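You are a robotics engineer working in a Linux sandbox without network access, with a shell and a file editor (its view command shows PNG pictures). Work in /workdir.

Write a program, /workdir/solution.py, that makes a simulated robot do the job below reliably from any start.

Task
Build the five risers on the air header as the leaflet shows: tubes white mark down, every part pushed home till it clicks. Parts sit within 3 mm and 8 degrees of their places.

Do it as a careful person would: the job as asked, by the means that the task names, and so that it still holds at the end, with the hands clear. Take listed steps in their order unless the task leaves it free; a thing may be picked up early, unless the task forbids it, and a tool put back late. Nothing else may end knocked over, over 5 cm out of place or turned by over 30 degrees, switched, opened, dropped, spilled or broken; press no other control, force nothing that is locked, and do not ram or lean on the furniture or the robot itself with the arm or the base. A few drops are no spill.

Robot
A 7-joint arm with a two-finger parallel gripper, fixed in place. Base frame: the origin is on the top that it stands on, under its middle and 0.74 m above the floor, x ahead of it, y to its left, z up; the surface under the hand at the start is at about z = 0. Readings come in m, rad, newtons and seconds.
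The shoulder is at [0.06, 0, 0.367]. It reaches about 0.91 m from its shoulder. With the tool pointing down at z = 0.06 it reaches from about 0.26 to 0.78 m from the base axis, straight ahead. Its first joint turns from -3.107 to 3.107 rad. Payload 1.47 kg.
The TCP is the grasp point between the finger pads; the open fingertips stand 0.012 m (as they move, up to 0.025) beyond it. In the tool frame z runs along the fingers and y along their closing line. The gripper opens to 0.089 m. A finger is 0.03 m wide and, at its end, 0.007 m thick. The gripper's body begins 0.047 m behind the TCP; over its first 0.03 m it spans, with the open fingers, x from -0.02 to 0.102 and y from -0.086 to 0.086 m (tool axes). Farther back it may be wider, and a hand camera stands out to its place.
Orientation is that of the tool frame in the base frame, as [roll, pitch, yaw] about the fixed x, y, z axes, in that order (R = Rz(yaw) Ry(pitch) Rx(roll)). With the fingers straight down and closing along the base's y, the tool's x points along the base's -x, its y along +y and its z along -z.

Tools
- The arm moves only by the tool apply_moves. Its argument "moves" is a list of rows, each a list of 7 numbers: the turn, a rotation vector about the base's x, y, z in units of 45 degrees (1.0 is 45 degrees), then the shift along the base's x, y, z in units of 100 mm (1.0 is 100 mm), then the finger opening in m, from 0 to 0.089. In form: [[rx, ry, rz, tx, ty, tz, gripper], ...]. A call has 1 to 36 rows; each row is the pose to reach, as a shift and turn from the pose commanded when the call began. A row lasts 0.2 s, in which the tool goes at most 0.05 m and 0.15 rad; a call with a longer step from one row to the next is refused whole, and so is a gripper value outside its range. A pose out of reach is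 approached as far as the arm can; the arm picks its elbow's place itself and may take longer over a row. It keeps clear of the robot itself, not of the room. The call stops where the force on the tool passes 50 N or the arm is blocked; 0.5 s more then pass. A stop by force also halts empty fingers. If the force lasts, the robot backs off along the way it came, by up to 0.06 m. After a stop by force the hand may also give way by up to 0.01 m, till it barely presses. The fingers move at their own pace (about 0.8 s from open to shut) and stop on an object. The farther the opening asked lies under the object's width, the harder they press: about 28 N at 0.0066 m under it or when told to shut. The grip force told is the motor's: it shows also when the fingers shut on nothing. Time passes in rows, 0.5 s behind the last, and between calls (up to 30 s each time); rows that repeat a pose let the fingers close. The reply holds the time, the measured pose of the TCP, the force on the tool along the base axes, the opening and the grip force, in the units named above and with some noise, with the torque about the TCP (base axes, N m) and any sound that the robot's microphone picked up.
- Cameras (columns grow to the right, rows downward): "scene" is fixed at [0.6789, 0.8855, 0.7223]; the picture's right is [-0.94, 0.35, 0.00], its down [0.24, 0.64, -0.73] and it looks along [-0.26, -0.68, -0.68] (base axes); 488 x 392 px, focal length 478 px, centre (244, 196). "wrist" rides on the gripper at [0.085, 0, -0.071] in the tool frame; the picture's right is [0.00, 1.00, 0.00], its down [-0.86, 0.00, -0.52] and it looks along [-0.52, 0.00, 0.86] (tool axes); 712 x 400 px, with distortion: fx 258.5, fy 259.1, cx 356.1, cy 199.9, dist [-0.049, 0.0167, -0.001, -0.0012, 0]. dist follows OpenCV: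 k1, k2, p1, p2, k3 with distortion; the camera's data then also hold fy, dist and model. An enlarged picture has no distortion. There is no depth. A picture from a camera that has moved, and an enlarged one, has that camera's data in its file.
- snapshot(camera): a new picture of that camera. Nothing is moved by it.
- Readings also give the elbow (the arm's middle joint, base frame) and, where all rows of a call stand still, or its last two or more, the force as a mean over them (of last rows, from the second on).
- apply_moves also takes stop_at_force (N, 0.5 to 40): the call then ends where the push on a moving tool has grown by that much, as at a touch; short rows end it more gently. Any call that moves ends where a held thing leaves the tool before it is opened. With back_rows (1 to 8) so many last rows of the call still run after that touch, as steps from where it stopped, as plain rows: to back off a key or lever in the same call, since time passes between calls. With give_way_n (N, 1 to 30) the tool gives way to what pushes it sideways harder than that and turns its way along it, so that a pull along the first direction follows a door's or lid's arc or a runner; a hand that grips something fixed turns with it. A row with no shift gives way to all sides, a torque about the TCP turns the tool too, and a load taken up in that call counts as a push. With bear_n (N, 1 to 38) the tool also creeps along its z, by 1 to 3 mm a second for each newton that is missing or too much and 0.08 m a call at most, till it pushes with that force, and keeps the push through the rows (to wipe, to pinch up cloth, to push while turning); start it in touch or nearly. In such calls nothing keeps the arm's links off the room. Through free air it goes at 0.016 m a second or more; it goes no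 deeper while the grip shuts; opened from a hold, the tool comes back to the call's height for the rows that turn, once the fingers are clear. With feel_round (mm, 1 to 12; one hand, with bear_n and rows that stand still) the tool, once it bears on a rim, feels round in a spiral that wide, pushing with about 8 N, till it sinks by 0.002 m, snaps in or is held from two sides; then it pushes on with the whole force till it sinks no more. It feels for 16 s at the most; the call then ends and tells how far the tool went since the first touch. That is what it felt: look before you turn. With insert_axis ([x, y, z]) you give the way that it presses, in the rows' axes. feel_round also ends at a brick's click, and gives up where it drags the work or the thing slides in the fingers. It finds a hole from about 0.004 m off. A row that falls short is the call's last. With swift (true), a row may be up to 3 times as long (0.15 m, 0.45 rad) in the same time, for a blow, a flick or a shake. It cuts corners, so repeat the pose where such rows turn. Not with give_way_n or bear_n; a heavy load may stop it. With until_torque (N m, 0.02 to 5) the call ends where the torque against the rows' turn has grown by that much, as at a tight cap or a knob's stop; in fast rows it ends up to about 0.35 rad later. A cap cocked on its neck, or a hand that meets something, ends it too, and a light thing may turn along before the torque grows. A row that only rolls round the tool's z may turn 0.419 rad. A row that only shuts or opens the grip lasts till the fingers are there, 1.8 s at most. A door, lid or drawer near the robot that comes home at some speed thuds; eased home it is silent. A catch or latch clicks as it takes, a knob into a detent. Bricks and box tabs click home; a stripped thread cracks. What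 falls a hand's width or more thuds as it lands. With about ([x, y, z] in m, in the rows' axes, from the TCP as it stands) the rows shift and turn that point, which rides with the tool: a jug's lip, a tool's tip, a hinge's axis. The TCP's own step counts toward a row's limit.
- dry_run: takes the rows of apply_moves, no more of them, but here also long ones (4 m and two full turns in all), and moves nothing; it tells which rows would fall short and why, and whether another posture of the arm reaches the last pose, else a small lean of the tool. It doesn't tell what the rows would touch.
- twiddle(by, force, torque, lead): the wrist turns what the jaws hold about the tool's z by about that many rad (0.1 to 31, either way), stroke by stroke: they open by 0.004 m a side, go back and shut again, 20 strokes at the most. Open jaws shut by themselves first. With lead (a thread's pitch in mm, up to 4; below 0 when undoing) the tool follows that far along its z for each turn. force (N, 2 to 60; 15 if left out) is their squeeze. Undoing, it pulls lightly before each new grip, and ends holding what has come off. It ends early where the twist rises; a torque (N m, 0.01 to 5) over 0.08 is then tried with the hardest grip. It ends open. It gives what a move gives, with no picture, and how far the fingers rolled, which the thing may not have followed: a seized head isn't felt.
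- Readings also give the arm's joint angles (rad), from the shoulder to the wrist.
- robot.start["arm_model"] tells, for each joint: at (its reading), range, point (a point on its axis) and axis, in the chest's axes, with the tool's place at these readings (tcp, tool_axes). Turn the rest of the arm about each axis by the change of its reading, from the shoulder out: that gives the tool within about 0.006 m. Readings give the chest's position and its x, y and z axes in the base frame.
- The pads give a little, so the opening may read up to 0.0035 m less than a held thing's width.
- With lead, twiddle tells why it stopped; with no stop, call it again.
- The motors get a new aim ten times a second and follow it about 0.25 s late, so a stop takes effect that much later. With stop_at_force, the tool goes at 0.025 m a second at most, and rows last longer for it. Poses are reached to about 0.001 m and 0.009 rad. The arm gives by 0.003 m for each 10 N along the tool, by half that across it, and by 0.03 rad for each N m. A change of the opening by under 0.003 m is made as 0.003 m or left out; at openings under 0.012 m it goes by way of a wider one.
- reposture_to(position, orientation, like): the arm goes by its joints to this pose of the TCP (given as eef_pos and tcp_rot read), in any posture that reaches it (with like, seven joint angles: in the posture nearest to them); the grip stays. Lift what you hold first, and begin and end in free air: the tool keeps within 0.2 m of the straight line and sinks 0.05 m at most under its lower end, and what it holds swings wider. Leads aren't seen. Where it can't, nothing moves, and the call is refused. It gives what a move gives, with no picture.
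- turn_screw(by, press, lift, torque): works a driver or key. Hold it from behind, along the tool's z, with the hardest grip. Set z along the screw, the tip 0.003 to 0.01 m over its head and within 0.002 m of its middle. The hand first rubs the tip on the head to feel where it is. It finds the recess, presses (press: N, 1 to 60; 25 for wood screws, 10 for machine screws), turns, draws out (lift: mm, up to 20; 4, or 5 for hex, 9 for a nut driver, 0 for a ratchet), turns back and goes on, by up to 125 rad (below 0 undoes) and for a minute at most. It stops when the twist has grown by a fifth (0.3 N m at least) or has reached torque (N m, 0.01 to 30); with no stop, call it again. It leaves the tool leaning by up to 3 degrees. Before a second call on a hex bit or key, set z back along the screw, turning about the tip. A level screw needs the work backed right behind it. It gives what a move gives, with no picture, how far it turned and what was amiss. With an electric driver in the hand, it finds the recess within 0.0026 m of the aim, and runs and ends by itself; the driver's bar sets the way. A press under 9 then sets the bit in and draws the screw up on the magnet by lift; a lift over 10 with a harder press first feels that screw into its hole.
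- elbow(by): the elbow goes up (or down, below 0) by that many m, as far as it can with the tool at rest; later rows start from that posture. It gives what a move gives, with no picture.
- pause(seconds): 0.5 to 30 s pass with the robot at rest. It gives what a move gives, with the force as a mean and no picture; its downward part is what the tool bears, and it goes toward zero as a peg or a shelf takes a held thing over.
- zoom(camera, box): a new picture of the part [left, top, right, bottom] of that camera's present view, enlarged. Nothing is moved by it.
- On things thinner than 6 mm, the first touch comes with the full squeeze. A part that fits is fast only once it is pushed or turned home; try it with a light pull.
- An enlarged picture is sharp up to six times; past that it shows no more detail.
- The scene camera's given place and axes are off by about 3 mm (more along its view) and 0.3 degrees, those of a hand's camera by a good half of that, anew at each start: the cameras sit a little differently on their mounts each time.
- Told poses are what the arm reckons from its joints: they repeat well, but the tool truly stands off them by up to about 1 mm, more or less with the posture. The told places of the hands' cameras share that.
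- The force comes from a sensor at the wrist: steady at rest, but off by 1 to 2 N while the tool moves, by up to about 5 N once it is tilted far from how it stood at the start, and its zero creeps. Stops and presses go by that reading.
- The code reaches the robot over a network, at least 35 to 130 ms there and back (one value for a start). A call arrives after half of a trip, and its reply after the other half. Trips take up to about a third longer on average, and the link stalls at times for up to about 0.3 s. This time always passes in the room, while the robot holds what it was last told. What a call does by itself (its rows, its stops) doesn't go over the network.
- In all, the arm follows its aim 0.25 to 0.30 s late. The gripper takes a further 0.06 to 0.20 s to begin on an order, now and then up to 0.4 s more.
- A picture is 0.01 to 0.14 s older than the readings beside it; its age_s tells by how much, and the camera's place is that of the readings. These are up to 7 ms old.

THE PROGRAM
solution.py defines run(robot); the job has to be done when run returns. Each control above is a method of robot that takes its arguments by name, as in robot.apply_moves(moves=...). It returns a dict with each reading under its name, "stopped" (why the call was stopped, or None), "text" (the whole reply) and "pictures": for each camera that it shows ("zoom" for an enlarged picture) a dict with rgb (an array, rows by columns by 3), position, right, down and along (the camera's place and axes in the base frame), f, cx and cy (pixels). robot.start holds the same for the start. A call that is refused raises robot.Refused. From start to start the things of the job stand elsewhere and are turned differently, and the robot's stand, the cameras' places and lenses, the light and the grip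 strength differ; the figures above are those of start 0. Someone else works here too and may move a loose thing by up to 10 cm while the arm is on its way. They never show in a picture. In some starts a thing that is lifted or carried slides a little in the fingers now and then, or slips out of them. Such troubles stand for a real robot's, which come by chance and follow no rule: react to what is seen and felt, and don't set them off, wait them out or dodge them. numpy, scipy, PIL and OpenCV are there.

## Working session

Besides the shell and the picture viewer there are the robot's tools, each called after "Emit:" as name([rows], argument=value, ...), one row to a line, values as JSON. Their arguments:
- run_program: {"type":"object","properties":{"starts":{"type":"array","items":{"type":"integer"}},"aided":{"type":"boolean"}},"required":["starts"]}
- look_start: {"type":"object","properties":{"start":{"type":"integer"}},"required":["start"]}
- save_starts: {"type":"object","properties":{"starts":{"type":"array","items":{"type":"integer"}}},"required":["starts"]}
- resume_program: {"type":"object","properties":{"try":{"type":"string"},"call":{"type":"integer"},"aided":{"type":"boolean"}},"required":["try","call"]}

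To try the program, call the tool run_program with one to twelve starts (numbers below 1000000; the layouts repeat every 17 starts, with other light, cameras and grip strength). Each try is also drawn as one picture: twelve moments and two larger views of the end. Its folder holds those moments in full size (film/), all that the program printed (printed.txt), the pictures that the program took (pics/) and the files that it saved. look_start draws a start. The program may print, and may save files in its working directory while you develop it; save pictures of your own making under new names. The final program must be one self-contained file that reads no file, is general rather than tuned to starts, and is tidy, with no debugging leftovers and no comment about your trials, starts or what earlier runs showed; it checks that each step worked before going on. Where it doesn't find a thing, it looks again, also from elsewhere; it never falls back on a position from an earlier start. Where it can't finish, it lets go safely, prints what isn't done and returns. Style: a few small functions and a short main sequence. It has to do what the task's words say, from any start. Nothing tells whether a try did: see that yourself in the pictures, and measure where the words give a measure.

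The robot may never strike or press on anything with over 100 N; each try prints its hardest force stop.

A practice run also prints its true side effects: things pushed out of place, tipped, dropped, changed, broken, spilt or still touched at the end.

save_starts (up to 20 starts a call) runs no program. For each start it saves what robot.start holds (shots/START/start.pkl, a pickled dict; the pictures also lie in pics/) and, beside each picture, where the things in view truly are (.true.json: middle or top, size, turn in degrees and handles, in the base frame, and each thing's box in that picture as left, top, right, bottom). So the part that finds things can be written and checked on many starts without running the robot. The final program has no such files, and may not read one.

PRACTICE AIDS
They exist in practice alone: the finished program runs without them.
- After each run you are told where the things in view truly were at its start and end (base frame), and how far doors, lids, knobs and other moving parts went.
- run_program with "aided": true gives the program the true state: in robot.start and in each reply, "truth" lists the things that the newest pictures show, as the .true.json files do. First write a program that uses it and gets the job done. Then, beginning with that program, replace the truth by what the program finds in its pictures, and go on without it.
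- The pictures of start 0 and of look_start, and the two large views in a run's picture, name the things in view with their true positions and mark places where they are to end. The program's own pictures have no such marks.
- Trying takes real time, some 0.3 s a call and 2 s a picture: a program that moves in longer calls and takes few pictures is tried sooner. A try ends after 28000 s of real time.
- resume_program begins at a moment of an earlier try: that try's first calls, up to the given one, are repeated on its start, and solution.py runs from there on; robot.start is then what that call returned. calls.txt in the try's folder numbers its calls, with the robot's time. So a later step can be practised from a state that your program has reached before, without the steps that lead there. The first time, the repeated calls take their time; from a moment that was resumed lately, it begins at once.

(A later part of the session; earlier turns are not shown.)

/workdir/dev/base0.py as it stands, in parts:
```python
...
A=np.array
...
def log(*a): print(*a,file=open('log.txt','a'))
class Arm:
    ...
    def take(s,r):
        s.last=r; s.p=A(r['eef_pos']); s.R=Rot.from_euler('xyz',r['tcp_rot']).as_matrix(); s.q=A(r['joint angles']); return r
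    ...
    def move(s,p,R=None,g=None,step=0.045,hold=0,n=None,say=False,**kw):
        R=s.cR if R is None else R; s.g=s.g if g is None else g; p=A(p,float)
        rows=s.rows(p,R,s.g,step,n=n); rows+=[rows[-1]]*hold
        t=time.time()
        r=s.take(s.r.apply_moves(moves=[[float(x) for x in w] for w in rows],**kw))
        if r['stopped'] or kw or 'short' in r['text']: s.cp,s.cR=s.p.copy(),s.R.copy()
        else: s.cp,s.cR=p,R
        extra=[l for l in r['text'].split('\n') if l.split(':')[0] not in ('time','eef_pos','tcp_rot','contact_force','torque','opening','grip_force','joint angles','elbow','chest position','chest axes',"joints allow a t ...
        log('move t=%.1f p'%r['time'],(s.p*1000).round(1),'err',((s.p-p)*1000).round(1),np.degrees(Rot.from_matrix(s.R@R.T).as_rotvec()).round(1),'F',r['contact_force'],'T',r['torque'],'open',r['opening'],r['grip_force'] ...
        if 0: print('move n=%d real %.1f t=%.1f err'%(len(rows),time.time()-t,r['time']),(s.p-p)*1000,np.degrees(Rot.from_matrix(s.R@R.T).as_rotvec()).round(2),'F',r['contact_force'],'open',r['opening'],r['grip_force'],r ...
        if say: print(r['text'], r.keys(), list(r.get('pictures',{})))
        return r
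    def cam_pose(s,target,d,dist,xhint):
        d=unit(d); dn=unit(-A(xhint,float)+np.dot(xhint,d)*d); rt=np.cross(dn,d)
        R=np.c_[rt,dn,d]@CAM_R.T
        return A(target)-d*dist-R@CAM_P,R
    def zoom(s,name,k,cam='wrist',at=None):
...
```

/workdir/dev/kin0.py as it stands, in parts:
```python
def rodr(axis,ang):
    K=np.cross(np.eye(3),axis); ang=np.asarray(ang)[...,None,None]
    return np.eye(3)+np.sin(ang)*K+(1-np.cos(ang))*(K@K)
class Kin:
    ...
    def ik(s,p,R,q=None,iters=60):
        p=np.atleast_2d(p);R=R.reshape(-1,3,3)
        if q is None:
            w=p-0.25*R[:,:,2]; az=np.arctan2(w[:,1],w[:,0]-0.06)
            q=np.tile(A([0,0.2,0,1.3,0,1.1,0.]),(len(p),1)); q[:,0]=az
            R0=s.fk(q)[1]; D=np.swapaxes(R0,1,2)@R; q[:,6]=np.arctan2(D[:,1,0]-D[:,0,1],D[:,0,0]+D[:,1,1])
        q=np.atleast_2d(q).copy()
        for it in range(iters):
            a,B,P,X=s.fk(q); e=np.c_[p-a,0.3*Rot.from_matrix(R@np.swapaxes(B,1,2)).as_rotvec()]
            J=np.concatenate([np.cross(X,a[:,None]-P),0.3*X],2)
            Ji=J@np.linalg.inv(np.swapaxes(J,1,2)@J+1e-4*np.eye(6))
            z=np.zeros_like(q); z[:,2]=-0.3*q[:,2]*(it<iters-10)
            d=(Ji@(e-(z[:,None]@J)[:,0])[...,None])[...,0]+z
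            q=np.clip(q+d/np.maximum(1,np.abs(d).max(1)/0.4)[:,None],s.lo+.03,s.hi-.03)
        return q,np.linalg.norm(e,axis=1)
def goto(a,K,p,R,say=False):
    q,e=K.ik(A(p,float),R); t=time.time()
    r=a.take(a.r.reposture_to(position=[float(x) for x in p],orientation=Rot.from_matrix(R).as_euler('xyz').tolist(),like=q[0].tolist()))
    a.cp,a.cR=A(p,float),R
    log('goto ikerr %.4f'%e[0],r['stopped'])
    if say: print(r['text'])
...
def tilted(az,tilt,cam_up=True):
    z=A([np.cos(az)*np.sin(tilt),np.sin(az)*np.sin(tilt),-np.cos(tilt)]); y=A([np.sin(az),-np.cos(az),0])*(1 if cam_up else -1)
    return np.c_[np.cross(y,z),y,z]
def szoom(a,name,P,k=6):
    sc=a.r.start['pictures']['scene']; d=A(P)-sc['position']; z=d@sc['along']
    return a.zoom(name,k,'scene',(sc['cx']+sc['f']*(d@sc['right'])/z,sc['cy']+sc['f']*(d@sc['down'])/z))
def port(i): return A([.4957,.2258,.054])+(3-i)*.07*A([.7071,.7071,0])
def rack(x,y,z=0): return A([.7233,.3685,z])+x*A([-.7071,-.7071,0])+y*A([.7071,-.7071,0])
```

View /workdir/tmp/a.png

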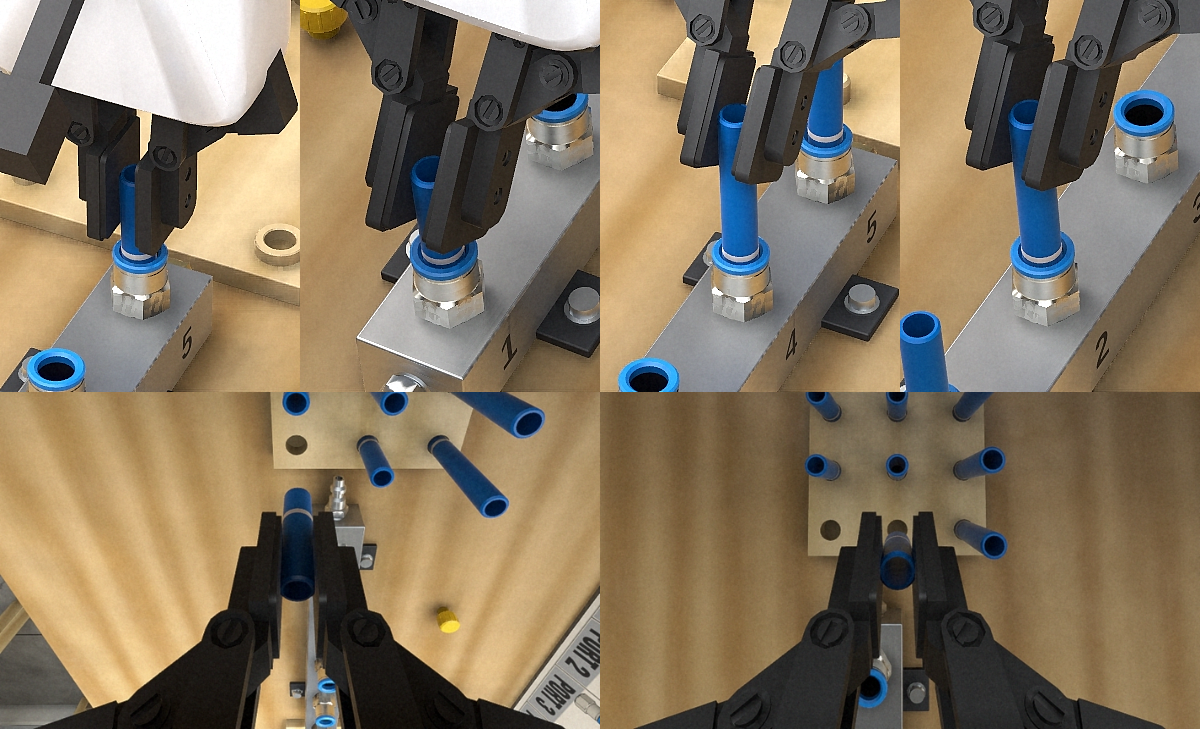

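```bash
cd /workdir; python3 - <<'E'
s=open('dev/base0.py').read()
s=s.replace("        log('move t=%.1f p'","        if say or kw or r['stopped'] or any('mean' not in l for l in extra): log('t=%.1f p'").replace("if say: print(","if 0: print(").replace("r['grip_force'],extra)","r['grip_force'],[l for l in extra if 'mean force' not in l])")
open('dev/base0.py','w').write(s)
s=open('dev/kin0.py').read()
s=s.replace("log('goto ikerr %.4f'%e[0],r['stopped'])","(e[0]>.001 or r['stopped']) and log('goto ikerr %.4f'%e[0],r['stopped'])")
s=s.replace("q=np.tile(A([0,0.2,0,1.3,0,1.1,0.])","q=np.tile(A([0,0.4,0,2.0,0,.7,0.])")
s+='''
up=A([0,0,1.]); DOWN=[0,0,-1]
def truth(a,name,near=None):
    T=[t for t in a.r.snapshot(camera='scene').get('truth',[]) if name in t['name'] and (near is None or np.linalg.norm(A(t['centre'][:2])-near[:2])<.03)]
    for t in T: log('   truth',t['name'],t['centre'],t['size'],t['yaw'],t['tilt'],t['foot_top_z'])
def push(a,F=35,feel=3):
    a.move(a.cp-up*.022,stop_at_force=5,n=6)
    a.move(a.cp,bear_n=F,insert_axis=DOWN,feel_round=feel,n=2)
def tube(a,K,T,top,P,tilt=.6,az=np.pi/4):
    R=tilted(az,tilt); G=T+up*(top-.012)-R[:,2]*.014
    goto(a,K,G+up*.1-A([.03,.03,0]),R); a.move(G+up*.04,g=.03); a.move(G,hold=1); a.move(G,g=0,hold=3); a.move(G+up*.07)
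    P=P+(G-T)-up*.005; h=max(P[2]+.05,a.cp[2])
    a.move([*a.cp[:2],h]); a.move([*P[:2],h]); a.move(P+up*.003,hold=2,say=True); push(a)
    a.move(a.p,g=.035,hold=2); a.move(a.cp+up*.06)
def lying(a,K,name,C,az,th,below,P,paz,g=.04,depth=.008):
    ax=A([np.cos(az),np.sin(az),0]); R=tilted(az+np.pi,th)
    hand=A([-.016,0,.0245])+depth*A([np.sin(th),0,-np.cos(th)]) if th>.3 else A([0,0,.0245-depth])
    G=A(C)-R@hand
    goto(a,K,G+up*.15,R); a.move(G+up*.03,g=g); a.move(G,hold=2,say=True,step=.01); szoom(a,name+'_pre',C); a.move(G,g=0,hold=3,say=True); a.move(G+up*.2); a.zoom(name+'_w',1.6,at=(356,275))
    R2=tilted(paz,np.pi/2-th,False); Q=P+up*below-R2@hand
    goto(a,K,Q+up*.1,R2); a.move(Q+up*.004,hold=2,say=True); a.zoom(name+'_w2',1.6,at=(356,275)); szoom(a,name+'_a',P); push(a); szoom(a,name+'_b',P)
    a.move(a.p,g=g+.01,hold=2); a.move(a.cp-R2[:,2]*.05); a.move(a.cp+up*.1)
'''
open('dev/kin0.py','w').write(s)
E
cat dev/base0.py dev/kin0.py > solution.py; cat >> solution.py <<'E'
def run(robot):
    a=Arm(robot);K=Kin(robot.start)
    a.move(a.p+[0,0.15,0.08])
    for n,P in dict(l1=(52,178),l2=(85,135),l3=(148,112),l4=(122,105)).items(): a.zoom(n,6,'scene',P)
    szoom(a,'reds',[.23,.09,.01]); szoom(a,'white',[.338,.216,.01])
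    for n,t in dict(red1=[.254,.114,.01],red2=[.208,.069,.01],white=[.338,.216,.01],cap=[.433,.269,.01]).items():
        p,R=a.cam_pose(t,[0,0,-1],0.25,[-1,0,0]); goto(a,K,p,R); a.zoom('top_'+n,6)
    off=A([-.7071,.7071,0])
    log('tube5'); tube(a,K,rack(.04,-.09),.057,port(5),0)
    log('tube1'); tube(a,K,rack(.04,-.045),.057,port(1))
    log('tube4'); tube(a,K,rack(.04,0),.083,port(4)+off*.004)
    log('tube3'); tube(a,K,rack(0,0),.083,port(3)-off*.004)
    log('tube2'); tube(a,K,rack(-.04,0),.083,port(2),.75)
    truth(a,'tube')
    log('green'); lying(a,K,'green',[.327,-.12,.01],np.radians(163),np.radians(20),.025,port(1)+up*.034,np.radians(-25),depth=.008)
    truth(a,'green')
    log('cap'); lying(a,K,'cap',A([.433,.269,.01])+.004*A([-.93,.36,0]),np.radians(159),np.radians(40),.017,port(3)+up*.060,np.radians(-25))
    truth(a,'cap')
E
```

```text
(no output)
```

Emit:
run_program(starts=[0], aided=true)

```text
start 0: the program crashed; ended at 146 s after 84 calls; force stops 0; side effects: pf check12 is still touched; picture: runs/007_start0/film.png
truly, at the start (base frame, m): short blue tube middle [0.688, 0.46, 0.031], turned -135.0 degrees; green-banded check valve middle [0.327, -0.12, 0.01], turned -107.0 degrees; short blue tube middle [0.66, 0.432, 0.031], turned -135.0 degrees; push-in gauge middle [0.517, 0.035, 0.022], turned 122.0 degrees; long blue tube middle [0.752, 0.397, 0.044], turned -135.0 degrees; red-handled valve middle [0.208, 0.069, 0.012], turned 88.0 degrees; short blue tube middle [0.631, 0.404, 0.031], turned -135.0 degrees; push-in coupler middle [0.393, -0.063, 0.01], turned 157.0 degrees; yellow dust plug middle [0.602, 0.171, 0.01], turned 108.0 degrees; long blue tube middle [0.723, 0.368, 0.044], turned -135.0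 degrees; black end cap middle [0.433, 0.269, 0.01], turned -111.0 degrees; long blue tube middle [0.695, 0.34, 0.044], turned -135.0 degrees; red-handled valve middle [0.254, 0.114, 0.01], turned 11.0 degrees; short blue tube middle [0.72, 0.429, 0.031], turned -135.0 degrees; push-in coupler middle [0.265, -0.065, 0.02], turned 131.0 degrees; yellow dust plug middle [0.312, -0.177, 0.01], turned 116.0 degrees
truly, at the end (base frame, m): short blue tube middle [0.688, 0.46, 0.031], turned -135.0 degrees; green-banded check valve middle [0.327, -0.12, 0.21], turned -107.0 degrees; short blue tube middle [0.66, 0.432, 0.031], turned -135.0 degrees; push-in gauge middle [0.517, 0.035, 0.022], turned 122.0 degrees; long blue tube middle [0.544, 0.276, 0.076], turned -121.0 degrees; red-handled valve middle [0.208, 0.069, 0.012], turned 88.0 degrees; short blue tube middle [0.396, 0.127, 0.062], turned -136.0 degrees; push-in coupler middle [0.393, -0.063, 0.01], turned 157.0 degrees; yellow dust plug middle [0.602, 0.171, 0.01], turned 108.0 degrees; long blue tube middle [0.495, 0.226, 0.075], turned -135.0 degrees; black end cap middle [0.433, 0.269, 0.01], turned -111.0 degrees; long blue tube middle [0.445, 0.177, 0.075], turned -136.0 degrees; red-handled valve middle [0.254, 0.114, 0.01], turned 11.0 degrees; short blue tube middle [0.72, 0.429, 0.031], turned -135.0 degrees; push-in coupler middle [0.265, -0.065, 0.02], turned 131.0 degrees; yellow dust plug middle [0.312, -0.177, 0.01], turned 116.0 degrees
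Traceback (most recent call last):
  File "solution.py", line 124, in run
    log('green'); lying(a,K,'green',[.327,-.12,.01],np.radians(163),np.radians(20),.025,port(1)+up*.034,np.radians(-25),depth=.008)
                  ~~~~~^^^^^^^^^^^^^^^^^^^^^^^^^^^^^^^^^^^^^^^^^^^^^^^^^^^^^^^^^^^^^^^^^^^^^^^^^^^^^^^^^^^^^^^^^^^^^^^^^^^^^^^^^^^^
  File "solution.py", line 108, in lying
    goto(a,K,Q+up*.1,R2); a.move(Q+up*.004,hold=2,say=True); a.zoom(name+'_w2',1.6,at=(356,275)); szoom(a,name+'_a',P); push(a); szoom(a,name+'_b',P)
    ~~~~^^^^^^^^^^^^^^^^
  File "solution.py", line 74, in goto
    r=a.take(a.r.reposture_to(position=[float(x) for x in p],orientation=Rot.from_matrix(R).as_euler('xyz').tolist(),like=q[0].tolist()))
             ~~~~~~~~~~~~~~~~^^^^^^^^^^^^^^^^^^^^^^^^^^^^^^^^^^^^^^^^^^^^^^^^^^^^^^^^^^^^^^^^^^^^^^^^^^^^^^^^^^^^^^^^^^^^^^^^^^^^^^^^^^^
Refused: it found no way there; nothing moved
```

```bash
cd /workdir/runs/007_start0; sed 's/  */ /g' log.txt | grep -v 'truth.*0.031\]' | cut -c1-330; python3 -c "
import cv2,numpy as np
a=[cv2.imread(n+'.png')[:,70:420] for n in ['l1','l2','l3','reds']]
b=[cv2.imread('top_'+n+'.png')[:392,120:587] for n in ['red1','red2','white']]
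cv2.imwrite('/workdir/tmp/a.png',np.vstack([np.hstack(a),np.hstack(b)[:,:1400]]))"
```

```text
tube5
t=28.9 p [396.1 126.6 111.3] err [-0.6 -0.2 0.3] [-0.1 -0.1 0.2] F [-0.1, 0.2, 0.1] T [-0.04, -0.01, 0.0] open 0.0127 28.4 []
t=30.2 p [396.8 126.9 104.7] err [ 0.1 0.1 15.7] [-0.1 -0.1 0.2] F [-0.8, -0.1, 1.3] T [-0.04, -0.03, 0.0] open 0.0127 27.7 ["stopped in row 4: the force on the tool changed by as much as was asked; the commanded pose now lies on the row's line, as far along as the tool got"]
t=34.7 p [396.8 127.5 88.5] err [ 0. 0.6 -16.2] [-0.1 1.5 -0.7] F [-1.3, -0.4, -1.6] T [0.0, -0.14, 0.02] open 0.0127 27.8 ['the tool went since the first touch: [0.0001, 0.0003, -0.0163]', 'heard: snap', 'stopped in row 2: it sank and bears again, or is held from two sides; the commanded pose is now the measured one']
tube1
t=49.0 p [589.7 319.6 109.5] err [0.6 0.4 0.9] [ 0.1 -0. 0. ] F [-0.9, 0.0, -0.1] T [0.0, -0.1, -0.05] open 0.0127 28.0 []
t=50.4 p [589.3 319.4 102.2] err [ 0.2 0.2 15.6] [0.1 0.1 0. ] F [-0.6, 0.0, -0.2] T [0.0, -0.02, 0.0] open 0.0127 27.6 ["stopped in row 4: the force on the tool changed by as much as was asked; the commanded pose now lies on the row's line, as far along as the tool got"]
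t=53.7 p [588.8 319.9 87.6] err [ -0.5 0.5 -14.6] [ 0.3 -0.4 0.2] F [-1.1, -0.1, 1.1] T [0.06, -0.07, 0.0] open 0.0127 27.9 ['the tool went since the first touch: [-0.001, 0.0003, -0.0149]', 'heard: snap', 'stopped in row 2: it sank and bears again, or is held from two sides; the commanded pose is now the measured one']
tube4
t=67.4 p [438. 173.7 134.7] err [0.2 0.2 0.1] [ 0.1 -0. 0.1] F [-0.1, 0.0, 0.0] T [-0.03, 0.01, 0.0] open 0.0127 27.9 []
t=68.7 p [438.4 173.9 129.8] err [ 0.6 0.4 17.2] [ 0.1 -0. 0.1] F [-0.1, 0.0, 0.5] T [-0.05, 0.01, 0.0] open 0.0127 27.7 ["stopped in row 4: the force on the tool changed by as much as was asked; the commanded pose now lies on the row's line, as far along as the tool got"]
t=74.5 p [439.7 171.4 113.1] err [ 1.3 -2.5 -16.7] [ 1.1 -1.6 -0.3] F [-0.7, -0.4, 1.5] T [0.06, -0.1, -0.05] open 0.0127 28.0 ['the tool went since the first touch: [0.0011, -0.0025, -0.0166]', 'heard: snap', 'stopped in row 2: it sank and bears again, or is held from two sides; the commanded pose is now the measured one']
tube3
t=89.5 p [493.1 217.8 134.5] err [ 0.2 0.4 -0.1] [-0.2 0.1 0.1] F [-0.2, 0.2, 0.2] T [-0.05, 0.01, -0.02] open 0.0127 28.2 []
t=90.8 p [493.4 217.9 130.1] err [ 0.5 0.5 17.5] [-0.2 0.1 0.2] F [-0.2, -0.2, 1.1] T [-0.06, 0.03, -0.01] open 0.0127 27.8 ["stopped in row 3: the force on the tool changed by as much as was asked; the commanded pose now lies on the row's line, as far along as the tool got"]
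t=98.1 p [491.1 221.7 113.5] err [ -2.3 3.8 -16.6] [ 1.4 -0.4 0.3] F [-2.9, -0.3, 1.7] T [0.02, -0.17, -0.03] open 0.0127 28.1 ['the tool went since the first touch: [-0.0025, 0.0033, -0.0165]', 'heard: snap', 'stopped in row 2: it sank and bears again, or is held from two sides; the commanded pose is now the measured one']
tube2
t=114.1 p [538.6 268.2 133.4] err [ 0.2 -0.3 0.2] [-0.1 -0.1 -0. ] F [-0.6, 0.2, 0.1] T [-0.06, -0.03, -0.05] open 0.0127 27.7 []
t=116.1 p [538.4 269. 114.1] err [-0. 0.5 2.9] [-0. -0.1 -0.1] F [-0.8, 1.2, 0.8] T [-0.01, -0.03, -0.06] open 0.0127 27.5 ["stopped in row 6: the force on the tool changed by as much as was asked; the commanded pose now lies on the row's line, as far along as the tool got"]
t=133.3 p [538.8 271. 113.8] err [ 0.4 2. -0.3] [-0.5 0.1 -0.9] F [-4.5, -3.1, 9.2] T [-0.18, 0.15, -0.03] open 0.0124 28.1 ['the tool went since the first touch: [0.0, 0.0019, -0.0002]']
 truth long blue tube [0.544, 0.276, 0.076] [0.013, 0.013, 0.078] -121.0 0 [0.037, 0.115]
 truth short blue tube [0.396, 0.127, 0.062] [0.013, 0.013, 0.052] -136.0 0 [0.036, 0.088]
 truth long blue tube [0.495, 0.226, 0.075] [0.013, 0.013, 0.078] -135.0 0 [0.036, 0.114]
 truth long blue tube [0.445, 0.177, 0.075] [0.013, 0.013, 0.078] -136.0 0 [0.036, 0.114]
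green
t=142.0 p [ 333.7 -122.1 30.8] err [ 0.3 -0.2 0.3] [-0. 0.1 -0.2] F [-0.3, 0.0, -0.1] T [0.0, -0.04, 0.0] open 0.04 0.0 []
t=143.9 p [ 333.6 -122.1 30.8] err [ 0.2 -0.2 0.3] [-0. 0.1 -0.2] F [-0.1, 0.1, 0.1] T [0.02, -0.02, 0.0] open 0.0208 28.1 []
```

View /workdir/tmp/a.png

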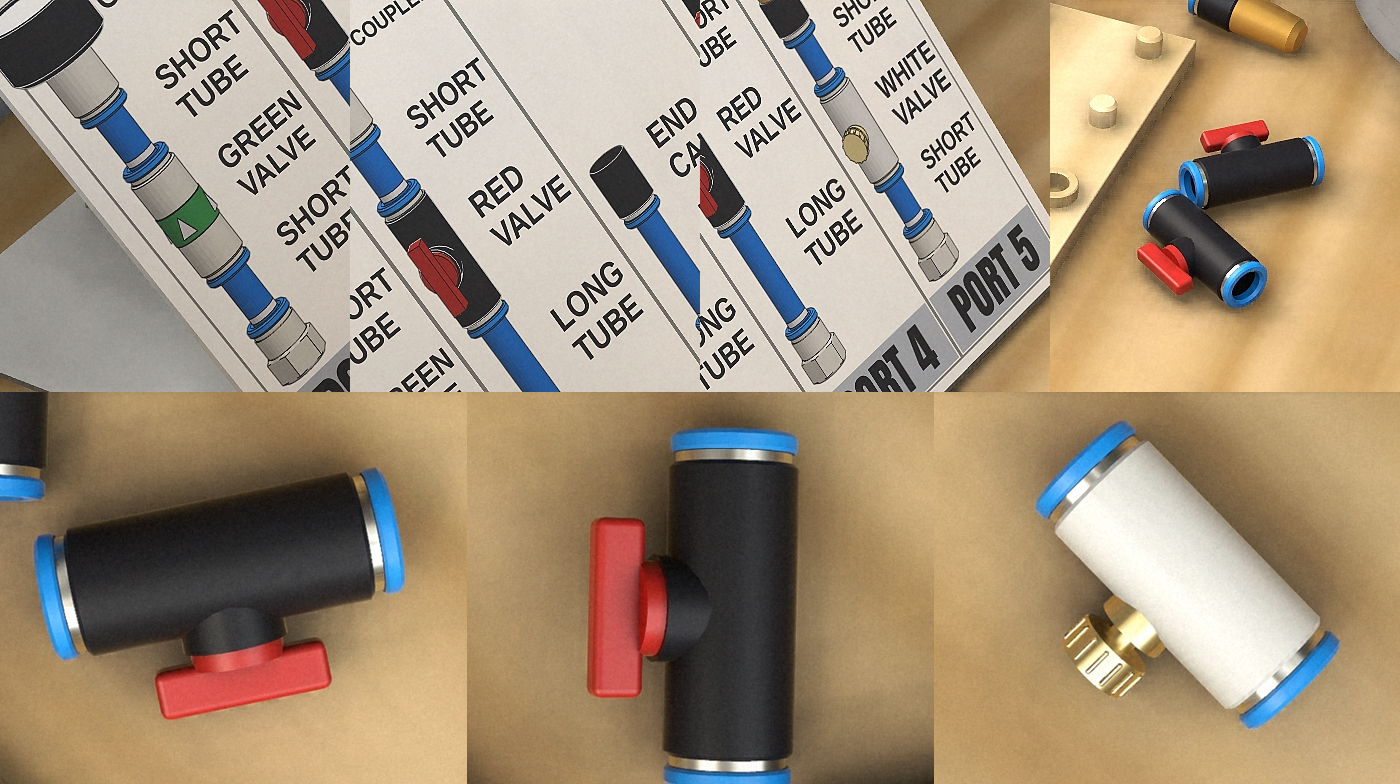

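```bash
cd /workdir; cat > dev/kin1.py <<'E'
SHOULDER=A([.06,0,.367]); UPPER=A([.0525,0,.293]); FORE=A([-.0775,0,.3425]); WRIST=A([-.076,0,.2468]); FLIP=np.diag([-1.,-1,1])
LO=A([-3.054,-2.024,-3.054,-.052,-3.054,-1.658,-3.054]); HI=A([3.054,2.059,3.054,3.159,3.054,3.106,3.054])
EX,EY,EZ=np.eye(3)
def fk(q):
    F=[];R=np.eye(3)
    for j in range(7): R=R@rodr((EZ,EY)[j%2],q[...,j]); F.append(R)
    E=SHOULDER+F[2]@UPPER; W=E+F[3]@FORE
    return W+F[5]@WRIST,R@FLIP,E,W,F
def ik(p,R,n=72):
    q7=np.repeat(np.linspace(-2.9,2.9,n),2); s=np.tile([1,-1],n)
    F6=R@FLIP@rodr(EZ,-q7); d=p-F6@WRIST-SHOULDER
    c=((d*d).sum(1)-UPPER@UPPER-FORE@FORE)/(2*np.linalg.norm(UPPER)*np.linalg.norm(FORE))
    with np.errstate(invalid='ignore'):
        q4=.3998+np.arccos(c); d4=rodr(EY,-q4)@UPPER+FORE; d6=np.einsum('nji,nj->ni',F6,d)
        q6=-np.arctan2(d6[:,0],d6[:,2])+s*np.arccos(d4[:,2]/np.hypot(d6[:,0],d6[:,2]))
    q6=(q6+np.pi)%(2*np.pi)-np.pi
    F5=F6@rodr(EY,-q6); d5=np.einsum('nji,nj->ni',F5,d); q5=np.arctan2(-d5[:,1]/d4[:,0],d5[:,0]/d4[:,0])
    F3=F5@rodr(EZ,-q5)@rodr(EY,-q4); m=np.where(F3[:,2,0]<0,1,-1)
    q=np.c_[np.arctan2(m*F3[:,1,2],m*F3[:,0,2]),m*np.arccos(np.clip(F3[:,2,2],-1,1)),np.arctan2(m*F3[:,2,1],-m*F3[:,2,0]),q4,q5,q6,q7]
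    return q[((q>LO+.12)&(q<HI-.12)).all(1)]
def repo(a,q):
    p,R=fk(q)[:2]
    r=a.take(a.r.reposture_to(position=p.tolist(),orientation=Rot.from_matrix(R).as_euler('xyz').tolist(),like=q.tolist())); a.cp,a.cR=p,R
    if np.abs(a.q-q).max()>.15 or r['stopped']: log('repo off',(a.q-q).round(2),r['stopped'])
def goto(a,K,p,R,say=False):
    Q=ik(A(p,float),R); E=fk(Q)[2]
    q=Q[np.argmin(-E[:,2]*5+.15*np.abs(Q-a.q).sum(1)+.1/np.minimum(Q-LO,HI-Q).min(1))]; q0=a.q.copy()
    path=np.linspace(q0,q,30); P=fk(path)[0]; log('goto',q.round(2),'minz %.3f'%P[:,2].min())
    n=int(np.ceil(np.abs(q-q0).max()/1.2))
    for k in range(1,n+1): repo(a,q0+(q-q0)*k/n)
def push(a,F=35,feel=3):
    a.move(a.cp,bear_n=F,insert_axis=DOWN,feel_round=feel,n=2)
    if 'snap' not in a.last['text']: a.move(a.cp,bear_n=38,insert_axis=DOWN,n=12)
def lying(a,K,name,C,az,th,below,P,paz,g=.04,depth=.008,dy=0):
    ax=A([np.cos(az),np.sin(az),0]); R=tilted(az+np.pi,th)
    hand=A([-.016,0,.0245])+depth*A([np.sin(th),0,-np.cos(th)])+A([np.cos(th),0,np.sin(th)])*(depth/np.tan(th)-depth*np.tan(th))/2 if th>.3 else A([0,0,.0245-depth])
    G=A(C)-R@hand
    goto(a,K,G+up*.25,R); a.move(G+up*.03,g=g); a.move(G,hold=2,step=.01); a.move(G,g=0,hold=3,say=True); a.move(G+up*.25); a.zoom(name+'_w',1.6,at=(356,275))
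    R2=tilted(paz,np.pi/2-th,False); Q=P+up*below-R2@hand+R2[:,1]*dy*(a.last['opening']-.0208)/2
    goto(a,K,Q+up*.2,R2); a.move(Q+up*.004,hold=2); a.zoom(name+'_w2',1.6,at=(356,275)); szoom(a,name+'_a',P); push(a); szoom(a,name+'_b',P)
    a.move(a.p,g=g+.01,hold=2); a.move(a.cp-R2[:,2]*.05); a.move(a.cp+up*.15)
E
cat dev/base0.py dev/kin0.py dev/kin1.py > tmp/k.py; cat >> tmp/k.py <<'E'
R=tilted(-.4,1.2,False);p=A([.595,.325,.2]);t=time.time();Q=ik(p,R);print(time.time()-t,len(Q),np.abs(fk(Q)[0]-p).max(),np.abs(fk(Q)[1]-R).max())
E
python3 tmp/k.py
cat dev/base0.py dev/kin0.py dev/kin1.py > solution.py; cat >> solution.py <<'E'
def run(robot):
    a=Arm(robot);K=None; rad=np.radians
    a.move(a.cp,g=.04,hold=2); a.move(a.cp+up*.1)
    goto(a,K,[.544,.276,.2],tilted(np.pi/4,0)); a.move(a.cp,g=0.008,hold=3); a.move([.5447,.2753,.114+.0245+.004],hold=2); a.move(a.cp,bear_n=35,n=15); a.move(a.cp+up*.1)
    log('green'); lying(a,K,'green',[.327,-.12,.01],rad(163),rad(20),.025,port(1)+up*.034,rad(-5),depth=.008)
    truth(a,'green')
    log('white flipped'); lying(a,K,'white',[.338,.216,.01],rad(44),rad(10),.023,port(5)+up*.034,rad(-25),g=.05,dy=1)
    truth(a,'white')
    log('cap'); lying(a,K,'cap',A([.433,.269,.01])+.002*A([-.93,.36,0]),rad(159),rad(40),.015,port(3)+up*.060,rad(-25))
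    truth(a,'cap')
E
grep -n "" runs/007_start0/calls.txt | tail -22 | cut -c1-100
```

```text
0.0006775856018066406 42 8.31490309982641e-06 3.3306690738754696e-16
62:62 99.7 s apply_moves
63:63 100.7 s apply_moves
64:64 103.1 s reposture_to
65:65 104.2 s apply_moves
66:66 105.4 s apply_moves
67:67 107.2 s apply_moves
68:68 108.2 s apply_moves
69:69 109.8 s apply_moves
70:70 111.8 s apply_moves
71:71 114.1 s apply_moves
72:72 116.1 s apply_moves
73:73 133.3 s apply_moves
74:74 135.4 s apply_moves
75:75 136.4 s apply_moves
76:76 136.4 s snapshot
77:77 138.7 s reposture_to
78:78 140.4 s apply_moves
79:79 142.0 s apply_moves
80:80 142.1 s zoom
81:81 143.9 s apply_moves
82:82 146.0 s apply_moves
83:83 146.0 s zoom
```

```bash
cd /workdir; sed -i 's/g=.05,dy=1)/g=.05,dy=-1)/' solution.py
```

```text
(no output)
```

Emit:
resume_program(try="runs/007_start0", call=75, aided=true)

```text
start 0: the program crashed; ended at 153 s after 10 calls; force stops 0; side effects: none; picture: runs/008_start0/film.png
truly, at the start (base frame, m): short blue tube middle [0.688, 0.46, 0.031], turned -135.0 degrees; green-banded check valve middle [0.327, -0.12, 0.01], turned -107.0 degrees; short blue tube middle [0.66, 0.432, 0.031], turned -135.0 degrees; push-in gauge middle [0.517, 0.035, 0.022], turned 122.0 degrees; long blue tube middle [0.752, 0.397, 0.044], turned -135.0 degrees; red-handled valve middle [0.208, 0.069, 0.012], turned 88.0 degrees; short blue tube middle [0.631, 0.404, 0.031], turned -135.0 degrees; push-in coupler middle [0.393, -0.063, 0.01], turned 157.0 degrees; yellow dust plug middle [0.602, 0.171, 0.01], turned 108.0 degrees; long blue tube middle [0.723, 0.368, 0.044], turned -135.0 degrees; black end cap middle [0.433, 0.269, 0.01], turned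 -111.0 degrees; long blue tube middle [0.695, 0.34, 0.044], turned -135.0 degrees; red-handled valve middle [0.254, 0.114, 0.01], turned 11.0 degrees; short blue tube middle [0.72, 0.429, 0.031], turned -135.0 degrees; push-in coupler middle [0.265, -0.065, 0.02], turned 131.0 degrees; yellow dust plug middle [0.312, -0.177, 0.01], turned 116.0 degrees
truly, at the end (base frame, m): short blue tube middle [0.688, 0.46, 0.031], turned -135.0 degrees; green-banded check valve middle [0.327, -0.12, 0.01], turned -107.0 degrees; short blue tube middle [0.66, 0.432, 0.031], turned -135.0 degrees; push-in gauge middle [0.517, 0.035, 0.022], turned 122.0 degrees; long blue tube middle [0.544, 0.276, 0.076], turned -103.0 degrees; red-handled valve middle [0.208, 0.069, 0.012], turned 88.0 degrees; short blue tube middle [0.396, 0.127, 0.062], turned -136.0 degrees; push-in coupler middle [0.393, -0.063, 0.01], turned 157.0 degrees; yellow dust plug middle [0.602, 0.171, 0.01], turned 108.0 degrees; long blue tube middle [0.495, 0.226, 0.075], turned -135.0 degrees; black end cap middle [0.433, 0.269, 0.01], turned -111.0 degrees; long blue tube middle [0.445, 0.177, 0.075], turned -136.0 degrees; red-handled valve middle [0.254, 0.114, 0.01], turned 11.0 degrees; short blue tube middle [0.72, 0.429, 0.031], turned -135.0 degrees; push-in coupler middle [0.265, -0.065, 0.02], turned 131.0 degrees; yellow dust plug middle [0.312, -0.177, 0.01], turned 116.0 degrees
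Traceback (most recent call last):
  File "solution.py", line 155, in run
    log('green'); lying(a,K,'green',[.327,-.12,.01],rad(163),rad(20),.025,port(1)+up*.034,rad(-5),depth=.008)
                  ~~~~~^^^^^^^^^^^^^^^^^^^^^^^^^^^^^^^^^^^^^^^^^^^^^^^^^^^^^^^^^^^^^^^^^^^^^^^^^^^^^^^^^^^^^^
  File "solution.py", line 147, in lying
    goto(a,K,G+up*.25,R); a.move(G+up*.03,g=g); a.move(G,hold=2,step=.01); a.move(G,g=0,hold=3,say=True); a.move(G+up*.25); a.zoom(name+'_w',1.6,at=(356,275))
    ~~~~^^^^^^^^^^^^^^^^
  File "solution.py", line 139, in goto
    for k in range(1,n+1): repo(a,q0+(q-q0)*k/n)
                           ~~~~^^^^^^^^^^^^^^^^^
  File "solution.py", line 132, in repo
    r=a.take(a.r.reposture_to(position=p.tolist(),orientation=Rot.from_matrix(R).as_euler('xyz').tolist(),like=q.tolist())); a.cp,a.cR=p,R
             ~~~~~~~~~~~~~~~~^^^^^^^^^^^^^^^^^^^^^^^^^^^^^^^^^^^^^^^^^^^^^^^^^^^^^^^^^^^^^^^^^^^^^^^^^^^^^^^^^^^^^^^^^^^^^
Refused: it found no way there; nothing moved
```

```bash
cd /workdir; cat > tmp/common.py <<'E'
import pickle,numpy as np,cv2,json
np.set_printoptions(precision=3,suppress=True,linewidth=200)
A=np.array
def start(i): return pickle.load(open(f'/workdir/shots/{i}/start.pkl','rb'))
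def things(i): return json.load(open(f'/workdir/shots/{i}/pics/000_scene.true.json'))['things']
def bench(i):
    L=[t for t in things(i) if t['name'].startswith('long')]
    y=np.radians(L[0]['yaw']); c=np.mean([t['centre'] for t in L],0); c[2]=0
    R=A([[np.cos(y),-np.sin(y),0],[np.sin(y),np.cos(y),0],[0,0,1]])
    return c+R@[.2615,-.0603,0],R
def ray(p,u,v):
    d=p['along']+(u-p['cx'])/p['f']*p['right']+(v-p['cy'])/p['f']*p['down']; return p['position'],d/np.linalg.norm(d)
def tri(obs,frame=True):
    M=np.zeros((3,3));b=np.zeros(3);L=[]
    for i,u,v in obs:
        o,d=ray(start(i)['pictures']['scene'],u%488,v%392)
        if frame: c,R=bench(i); o=R.T@(o-c); d=R.T@d
        P=np.eye(3)-np.outer(d,d); M+=P; b+=P@o; L.append((P,o))
    x=np.linalg.solve(M,b); return x,A([np.linalg.norm(P@(x-o)) for P,o in L])
def onz(i,u,v,z,frame=True):
    o,d=ray(start(i)['pictures']['scene'],u%488,v%392); x=o+d*(z-o[2])/d[2]
    if frame: c,R=bench(i); x=R.T@(x-c)
    return x
E
cat > tmp/g.py <<'E'
from common import *
print('leaf TL',tri([(9,30,148),(10,745,23),(11,1297,47),(4,837,440),(7,793,815),(13,569,487)]))
print('leaf TR',tri([(9,162,52),(10,877,68),(11,1428,101),(4,949,542),(7,931,888),(13,700,432)]))
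print('leaf BL',tri([(9,108,247),(11,1247,162),(7,749,907),(13,637,622),(0,78,226),(1,586,252)]))
print('leaf BR',tri([(9,211,152),(10,831,180),(11,1357,217),(4,865,631),(7,858,994),(0,183,122)]))
for o in [(0,302,80),(0,368,147),(2,1292,103),(2,1341,200),(2,1457,180),(5,1296,503),(5,1312,600),(5,1430,600),(2,1428,178),(5,1411,590),(13,955,562),(16,913,892),(0,355,97)]: print('plate',o,onz(*o,.1,False))
for o in [(10,803,262),(10,834,224),(10,911,267),(10,887,306),(4,773,668),(4,824,647),(4,870,706),(4,820,735),(9,272,167),(9,314,128),(9,354,156),(9,313,197)]: print('board',o,onz(*o,.01))
for o in [(1,762,120),(1,808,128),(1,777,92),(6,274,905),(6,319,916),(6,293,878),(6,337,888),(8,1209,918),(8,1255,918),(8,1211,888)]: print('tray',o,onz(*o,.015))
for o in [(0,310,392),(0,440,28),(0,385,160),(6,368,1176),(6,446,840),(3,137,784),(3,176,520),(10,540,200),(10,745,392),(6,405,790),(9,0,275)]: print('table',o,onz(*o,0))
print('leaf2',onz(0,225,78,0),onz(1,716,93,0),onz(9,320,71,0),onz(12,384,522,0),onz(6,228,882,0),onz(8,1165,893,0),onz(8,1196,855,0),onz(13,780,520,0),onz(13,838,492,0),onz(6,291,843,0))
print('leaf2top',tri([(8,1115,815),(6,166,790)]),'pump',onz(6,345,860,0),onz(1,820,65,0),onz(15,306,865,0))
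print('sill',tri([(9,30,72),(12,58,433)]),tri([(7,866,806),(11,1334,24),(4,867,407)]))
E
cd tmp; python3 g.py
```

```text
leaf TL (array([-0.204,  0.309,  0.312]), array([0.091, 0.036, 0.044, 0.053, 0.045, 0.092]))
leaf TR (array([0.184, 0.336, 0.325]), array([0.093, 0.064, 0.044, 0.066, 0.062, 0.097]))
leaf BL (array([-0.19 ,  0.177,  0.057]), array([0.08 , 0.074, 0.058, 0.093, 0.033, 0.044]))
leaf BR (array([0.172, 0.224, 0.046]), array([0.059, 0.057, 0.057, 0.058, 0.051, 0.057]))
plate (0, 302, 80) [ 0.154 -0.094  0.1  ]
plate (0, 368, 147) [0.144 0.212 0.1  ]
plate (2, 1292, 103) [ 0.134 -0.146  0.1  ]
plate (2, 1341, 200) [0.136 0.199 0.1  ]
plate (2, 1457, 180) [-0.139  0.195  0.1  ]
plate (5, 1296, 503) [ 0.143 -0.123  0.1  ]
plate (5, 1312, 600) [0.142 0.2   0.1  ]
plate (5, 1430, 600) [-0.135  0.201  0.1  ]
plate (2, 1428, 178) [-0.079  0.177  0.1  ]
plate (5, 1411, 590) [-0.098  0.172  0.1  ]
plate (13, 955, 562) [-0.081  0.122  0.1  ]
plate (16, 913, 892) [-0.129  0.147  0.1  ]
plate (0, 355, 97) [0.068 0.026 0.1  ]
board (10, 803, 262) [ 0.196 -0.047  0.01 ]
board (10, 834, 224) [0.194 0.096 0.01 ]
board (10, 911, 267) [0.388 0.09  0.01 ]
board (10, 887, 306) [ 0.388 -0.035  0.01 ]
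board (4, 773, 668) [ 0.196 -0.048  0.01 ]
board (4, 824, 647) [0.206 0.095 0.01 ]
board (4, 870, 706) [0.388 0.098 0.01 ]
board (4, 820, 735) [ 0.391 -0.043  0.01 ]
board (9, 272, 167) [0.205 0.088 0.01 ]
board (9, 314, 128) [0.396 0.099 0.01 ]
board (9, 354, 156) [ 0.392 -0.048  0.01 ]
board (9, 313, 197) [ 0.206 -0.057  0.01 ]
tray (1, 762, 120) [0.443 0.083 0.015]
tray (1, 808, 128) [ 0.451 -0.052  0.015]
tray (1, 777, 92) [0.617 0.091 0.015]
tray (6, 274, 905) [0.45  0.093 0.015]
tray (6, 319, 916) [ 0.442 -0.035  0.015]
tray (6, 293, 878) [0.633 0.107 0.015]
tray (6, 337, 888) [ 0.622 -0.031  0.015]
tray (8, 1209, 918) [0.426 0.083 0.015]
tray (8, 1255, 918) [ 0.448 -0.054  0.015]
tray (8, 1211, 888) [0.621 0.111 0.015]
table (0, 310, 392) [1.242 0.216 0.   ]
table (0, 440, 28) [ 1.187 -0.287  0.   ]
table (0, 385, 160) [ 0.362 -0.273  0.   ]
table (6, 368, 1176) [1.826 0.162 0.   ]
table (6, 446, 840) [ 1.196 -0.266  0.   ]
table (3, 137, 784) [-1.857 -0.597  0.   ]
table (3, 176, 520) [-0.398 -0.28   0.   ]
table (10, 540, 200) [-0.438 -0.295  0.   ]
table (10, 745, 392) [-0.858  1.113  0.   ]
table (6, 405, 790) [ 1.794 -0.018  0.   ]
table (9, 0, 275) [-0.486  0.332  0.   ]
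leaf2 [0.554 0.251 0.   ] [0.565 0.28  0.   ] [0.606 0.25  0.   ] [0.671 0.26  0.   ] [0.557 0.284 0.   ] [0.589 0.263 0.   ] [0.921 0.225 0.   ] [0.591 0.238 0.   ] [0.948 0.212 0.   ] [0.937 0.225 0.   ]
leaf2top (array([0.236, 0.257, 0.358]), array([0.013, 0.013])) pump [0.868 0.012 0.   ] [0.889 0.014 0.   ] [0.853 0.016 0.   ]
sill (array([-0.184,  0.484,  0.341]), array([0.004, 0.004])) (array([-0.201,  0.476,  0.327]), array([0.015, 0.002, 0.015]))
```

```bash
cd /workdir/tmp; cat > o.py <<'E'
from common import *
ims=[]
s=.003
xs=np.arange(-.5,.7,s); ys=np.arange(.45,-.33,-s); X,Y=np.meshgrid(xs,ys)
for i in range(17):
    c,R=bench(i); p=start(i)['pictures']['scene']
    P=np.dstack([X,Y,0*X])@R.T+c-p['position']; z=P@p['along']
    im=cv2.remap(p['rgb'][:,:,::-1],(p['cx']-.5+p['f']*(P@p['right'])/z).astype('f4'),(p['cy']-.5+p['f']*(P@p['down'])/z).astype('f4'),cv2.INTER_LINEAR).copy()
    for x in np.arange(-.4,.7,.2): cv2.line(im,(int((x+.5)/s),0),(int((x+.5)/s),300),(0,255,0),1)
    for y in (0,.2): cv2.line(im,(0,int((.45-y)/s)),(500,int((.45-y)/s)),(0,255,0),1)
    b=R.T@(A([.06,0,0])-c); cv2.circle(im,(int((b[0]+.5)/s),int((.45-b[1])/s)),8,(255,0,255),2)
    cv2.putText(im,str(i),(5,25),0,1,(0,0,255),2); ims.append(im); print(i,b, round(np.degrees(np.arctan2(R[0,1],R[0,0]))))
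ims+=[ims[0]*0]*3
cv2.imwrite('a.png',np.vstack([np.hstack(ims[r*4:r*4+4]) for r in range(5)]))
E
python3 o.py
```

```text
0 [ 0.468 -0.148  0.   ] 135
1 [ 0.45  -0.191  0.   ] 180
2 [ 0.368 -0.148  0.   ] 135
3 [-0.43  -0.191  0.   ] 0
4 [-0.38   0.259  0.   ] 0
5 [ 0.368 -0.148  0.   ] 135
6 [-0.447  0.201  0.   ] 45
7 [-0.43   0.209  0.   ] 0
8 [ 0.45  -0.191  0.   ] 180
9 [ 0.468 -0.148  0.   ] 135
10 [-0.447 -0.148  0.   ] 45
11 [-0.38   0.209  0.   ] 0
12 [ 0.468 -0.148  0.   ] 135
13 [ 0.468 -0.148  0.   ] 135
14 [ 0.45  -0.191  0.   ] 180
15 [-0.43   0.209  0.   ] 0
16 [ 0.468 -0.148  0.   ] 135
```

View /workdir/tmp/a.png

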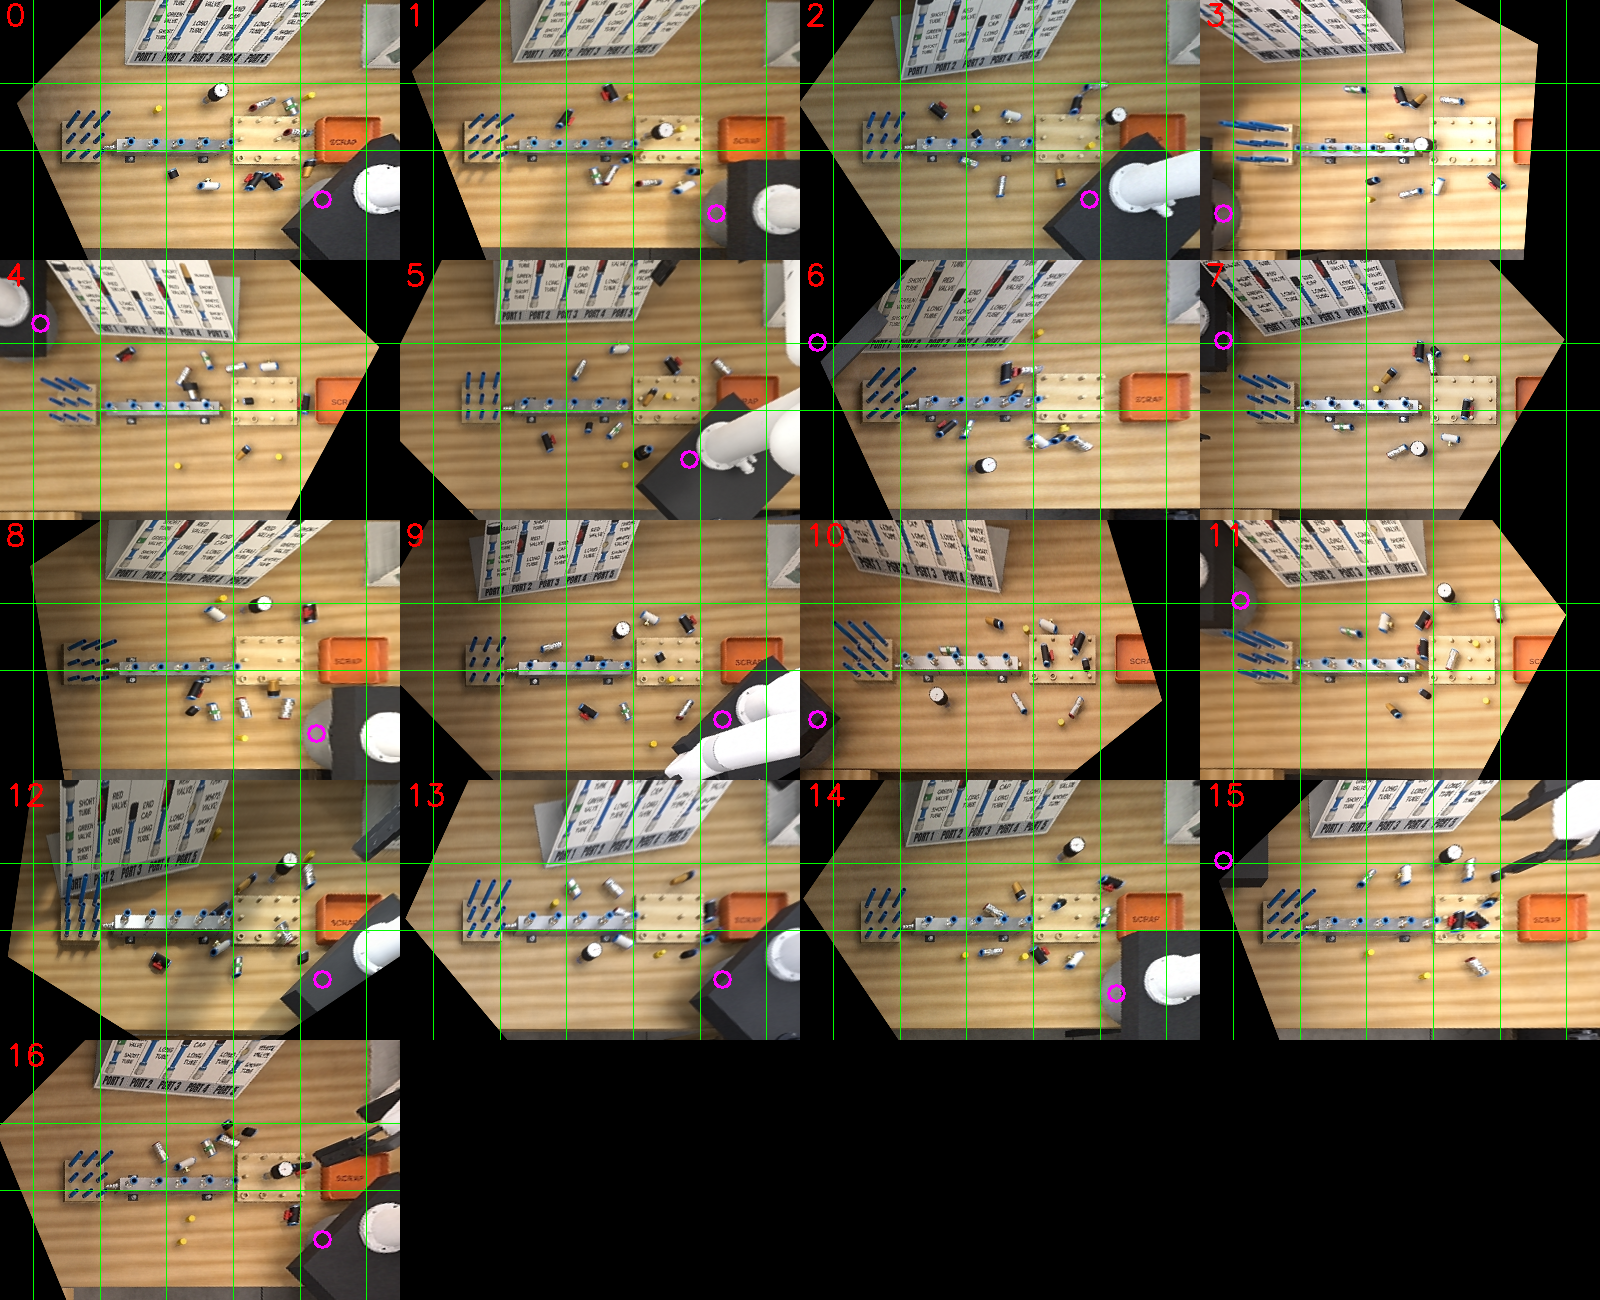

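```bash
cd /workdir; sed -i 's/-E\[:,2\]\*5+/-E[:,2]*5+3*(Q[:,1]<-.4)+/' dev/kin1.py; sed -i 's/G+up\*.25/G+up*.16/g' dev/kin1.py
cat dev/base0.py dev/kin0.py dev/kin1.py > solution.py; cat >> solution.py <<'E'
def run(robot):
    a=Arm(robot);K=None; rad=np.radians
    a.move(a.cp,g=.04,hold=2); a.move(a.cp+up*.1)
    goto(a,K,[.544,.276,.2],tilted(np.pi/4,0)); a.move([.5447,.2753,.114+.005],hold=2); a.move(a.cp,g=0,hold=2); a.move(a.cp+up*.02); push(a);a.move(a.p,g=.04,hold=2); a.move(a.cp+up*.1)
    log('green'); lying(a,K,'green',[.327,-.12,.01],rad(163),rad(20),.025,port(1)+up*.034,rad(-5),depth=.008)
    truth(a,'green')
    log('white flipped'); lying(a,K,'white',[.338,.216,.01],rad(44),rad(10),.023,port(5)+up*.034,rad(-25),g=.05,dy=-1)
    truth(a,'white')
    log('cap'); lying(a,K,'cap',A([.433,.269,.01])+.002*A([-.93,.36,0]),rad(159),rad(40),.015,port(3)+up*.060,rad(-25))
    truth(a,'cap')
E
```

```text
(no output)
```

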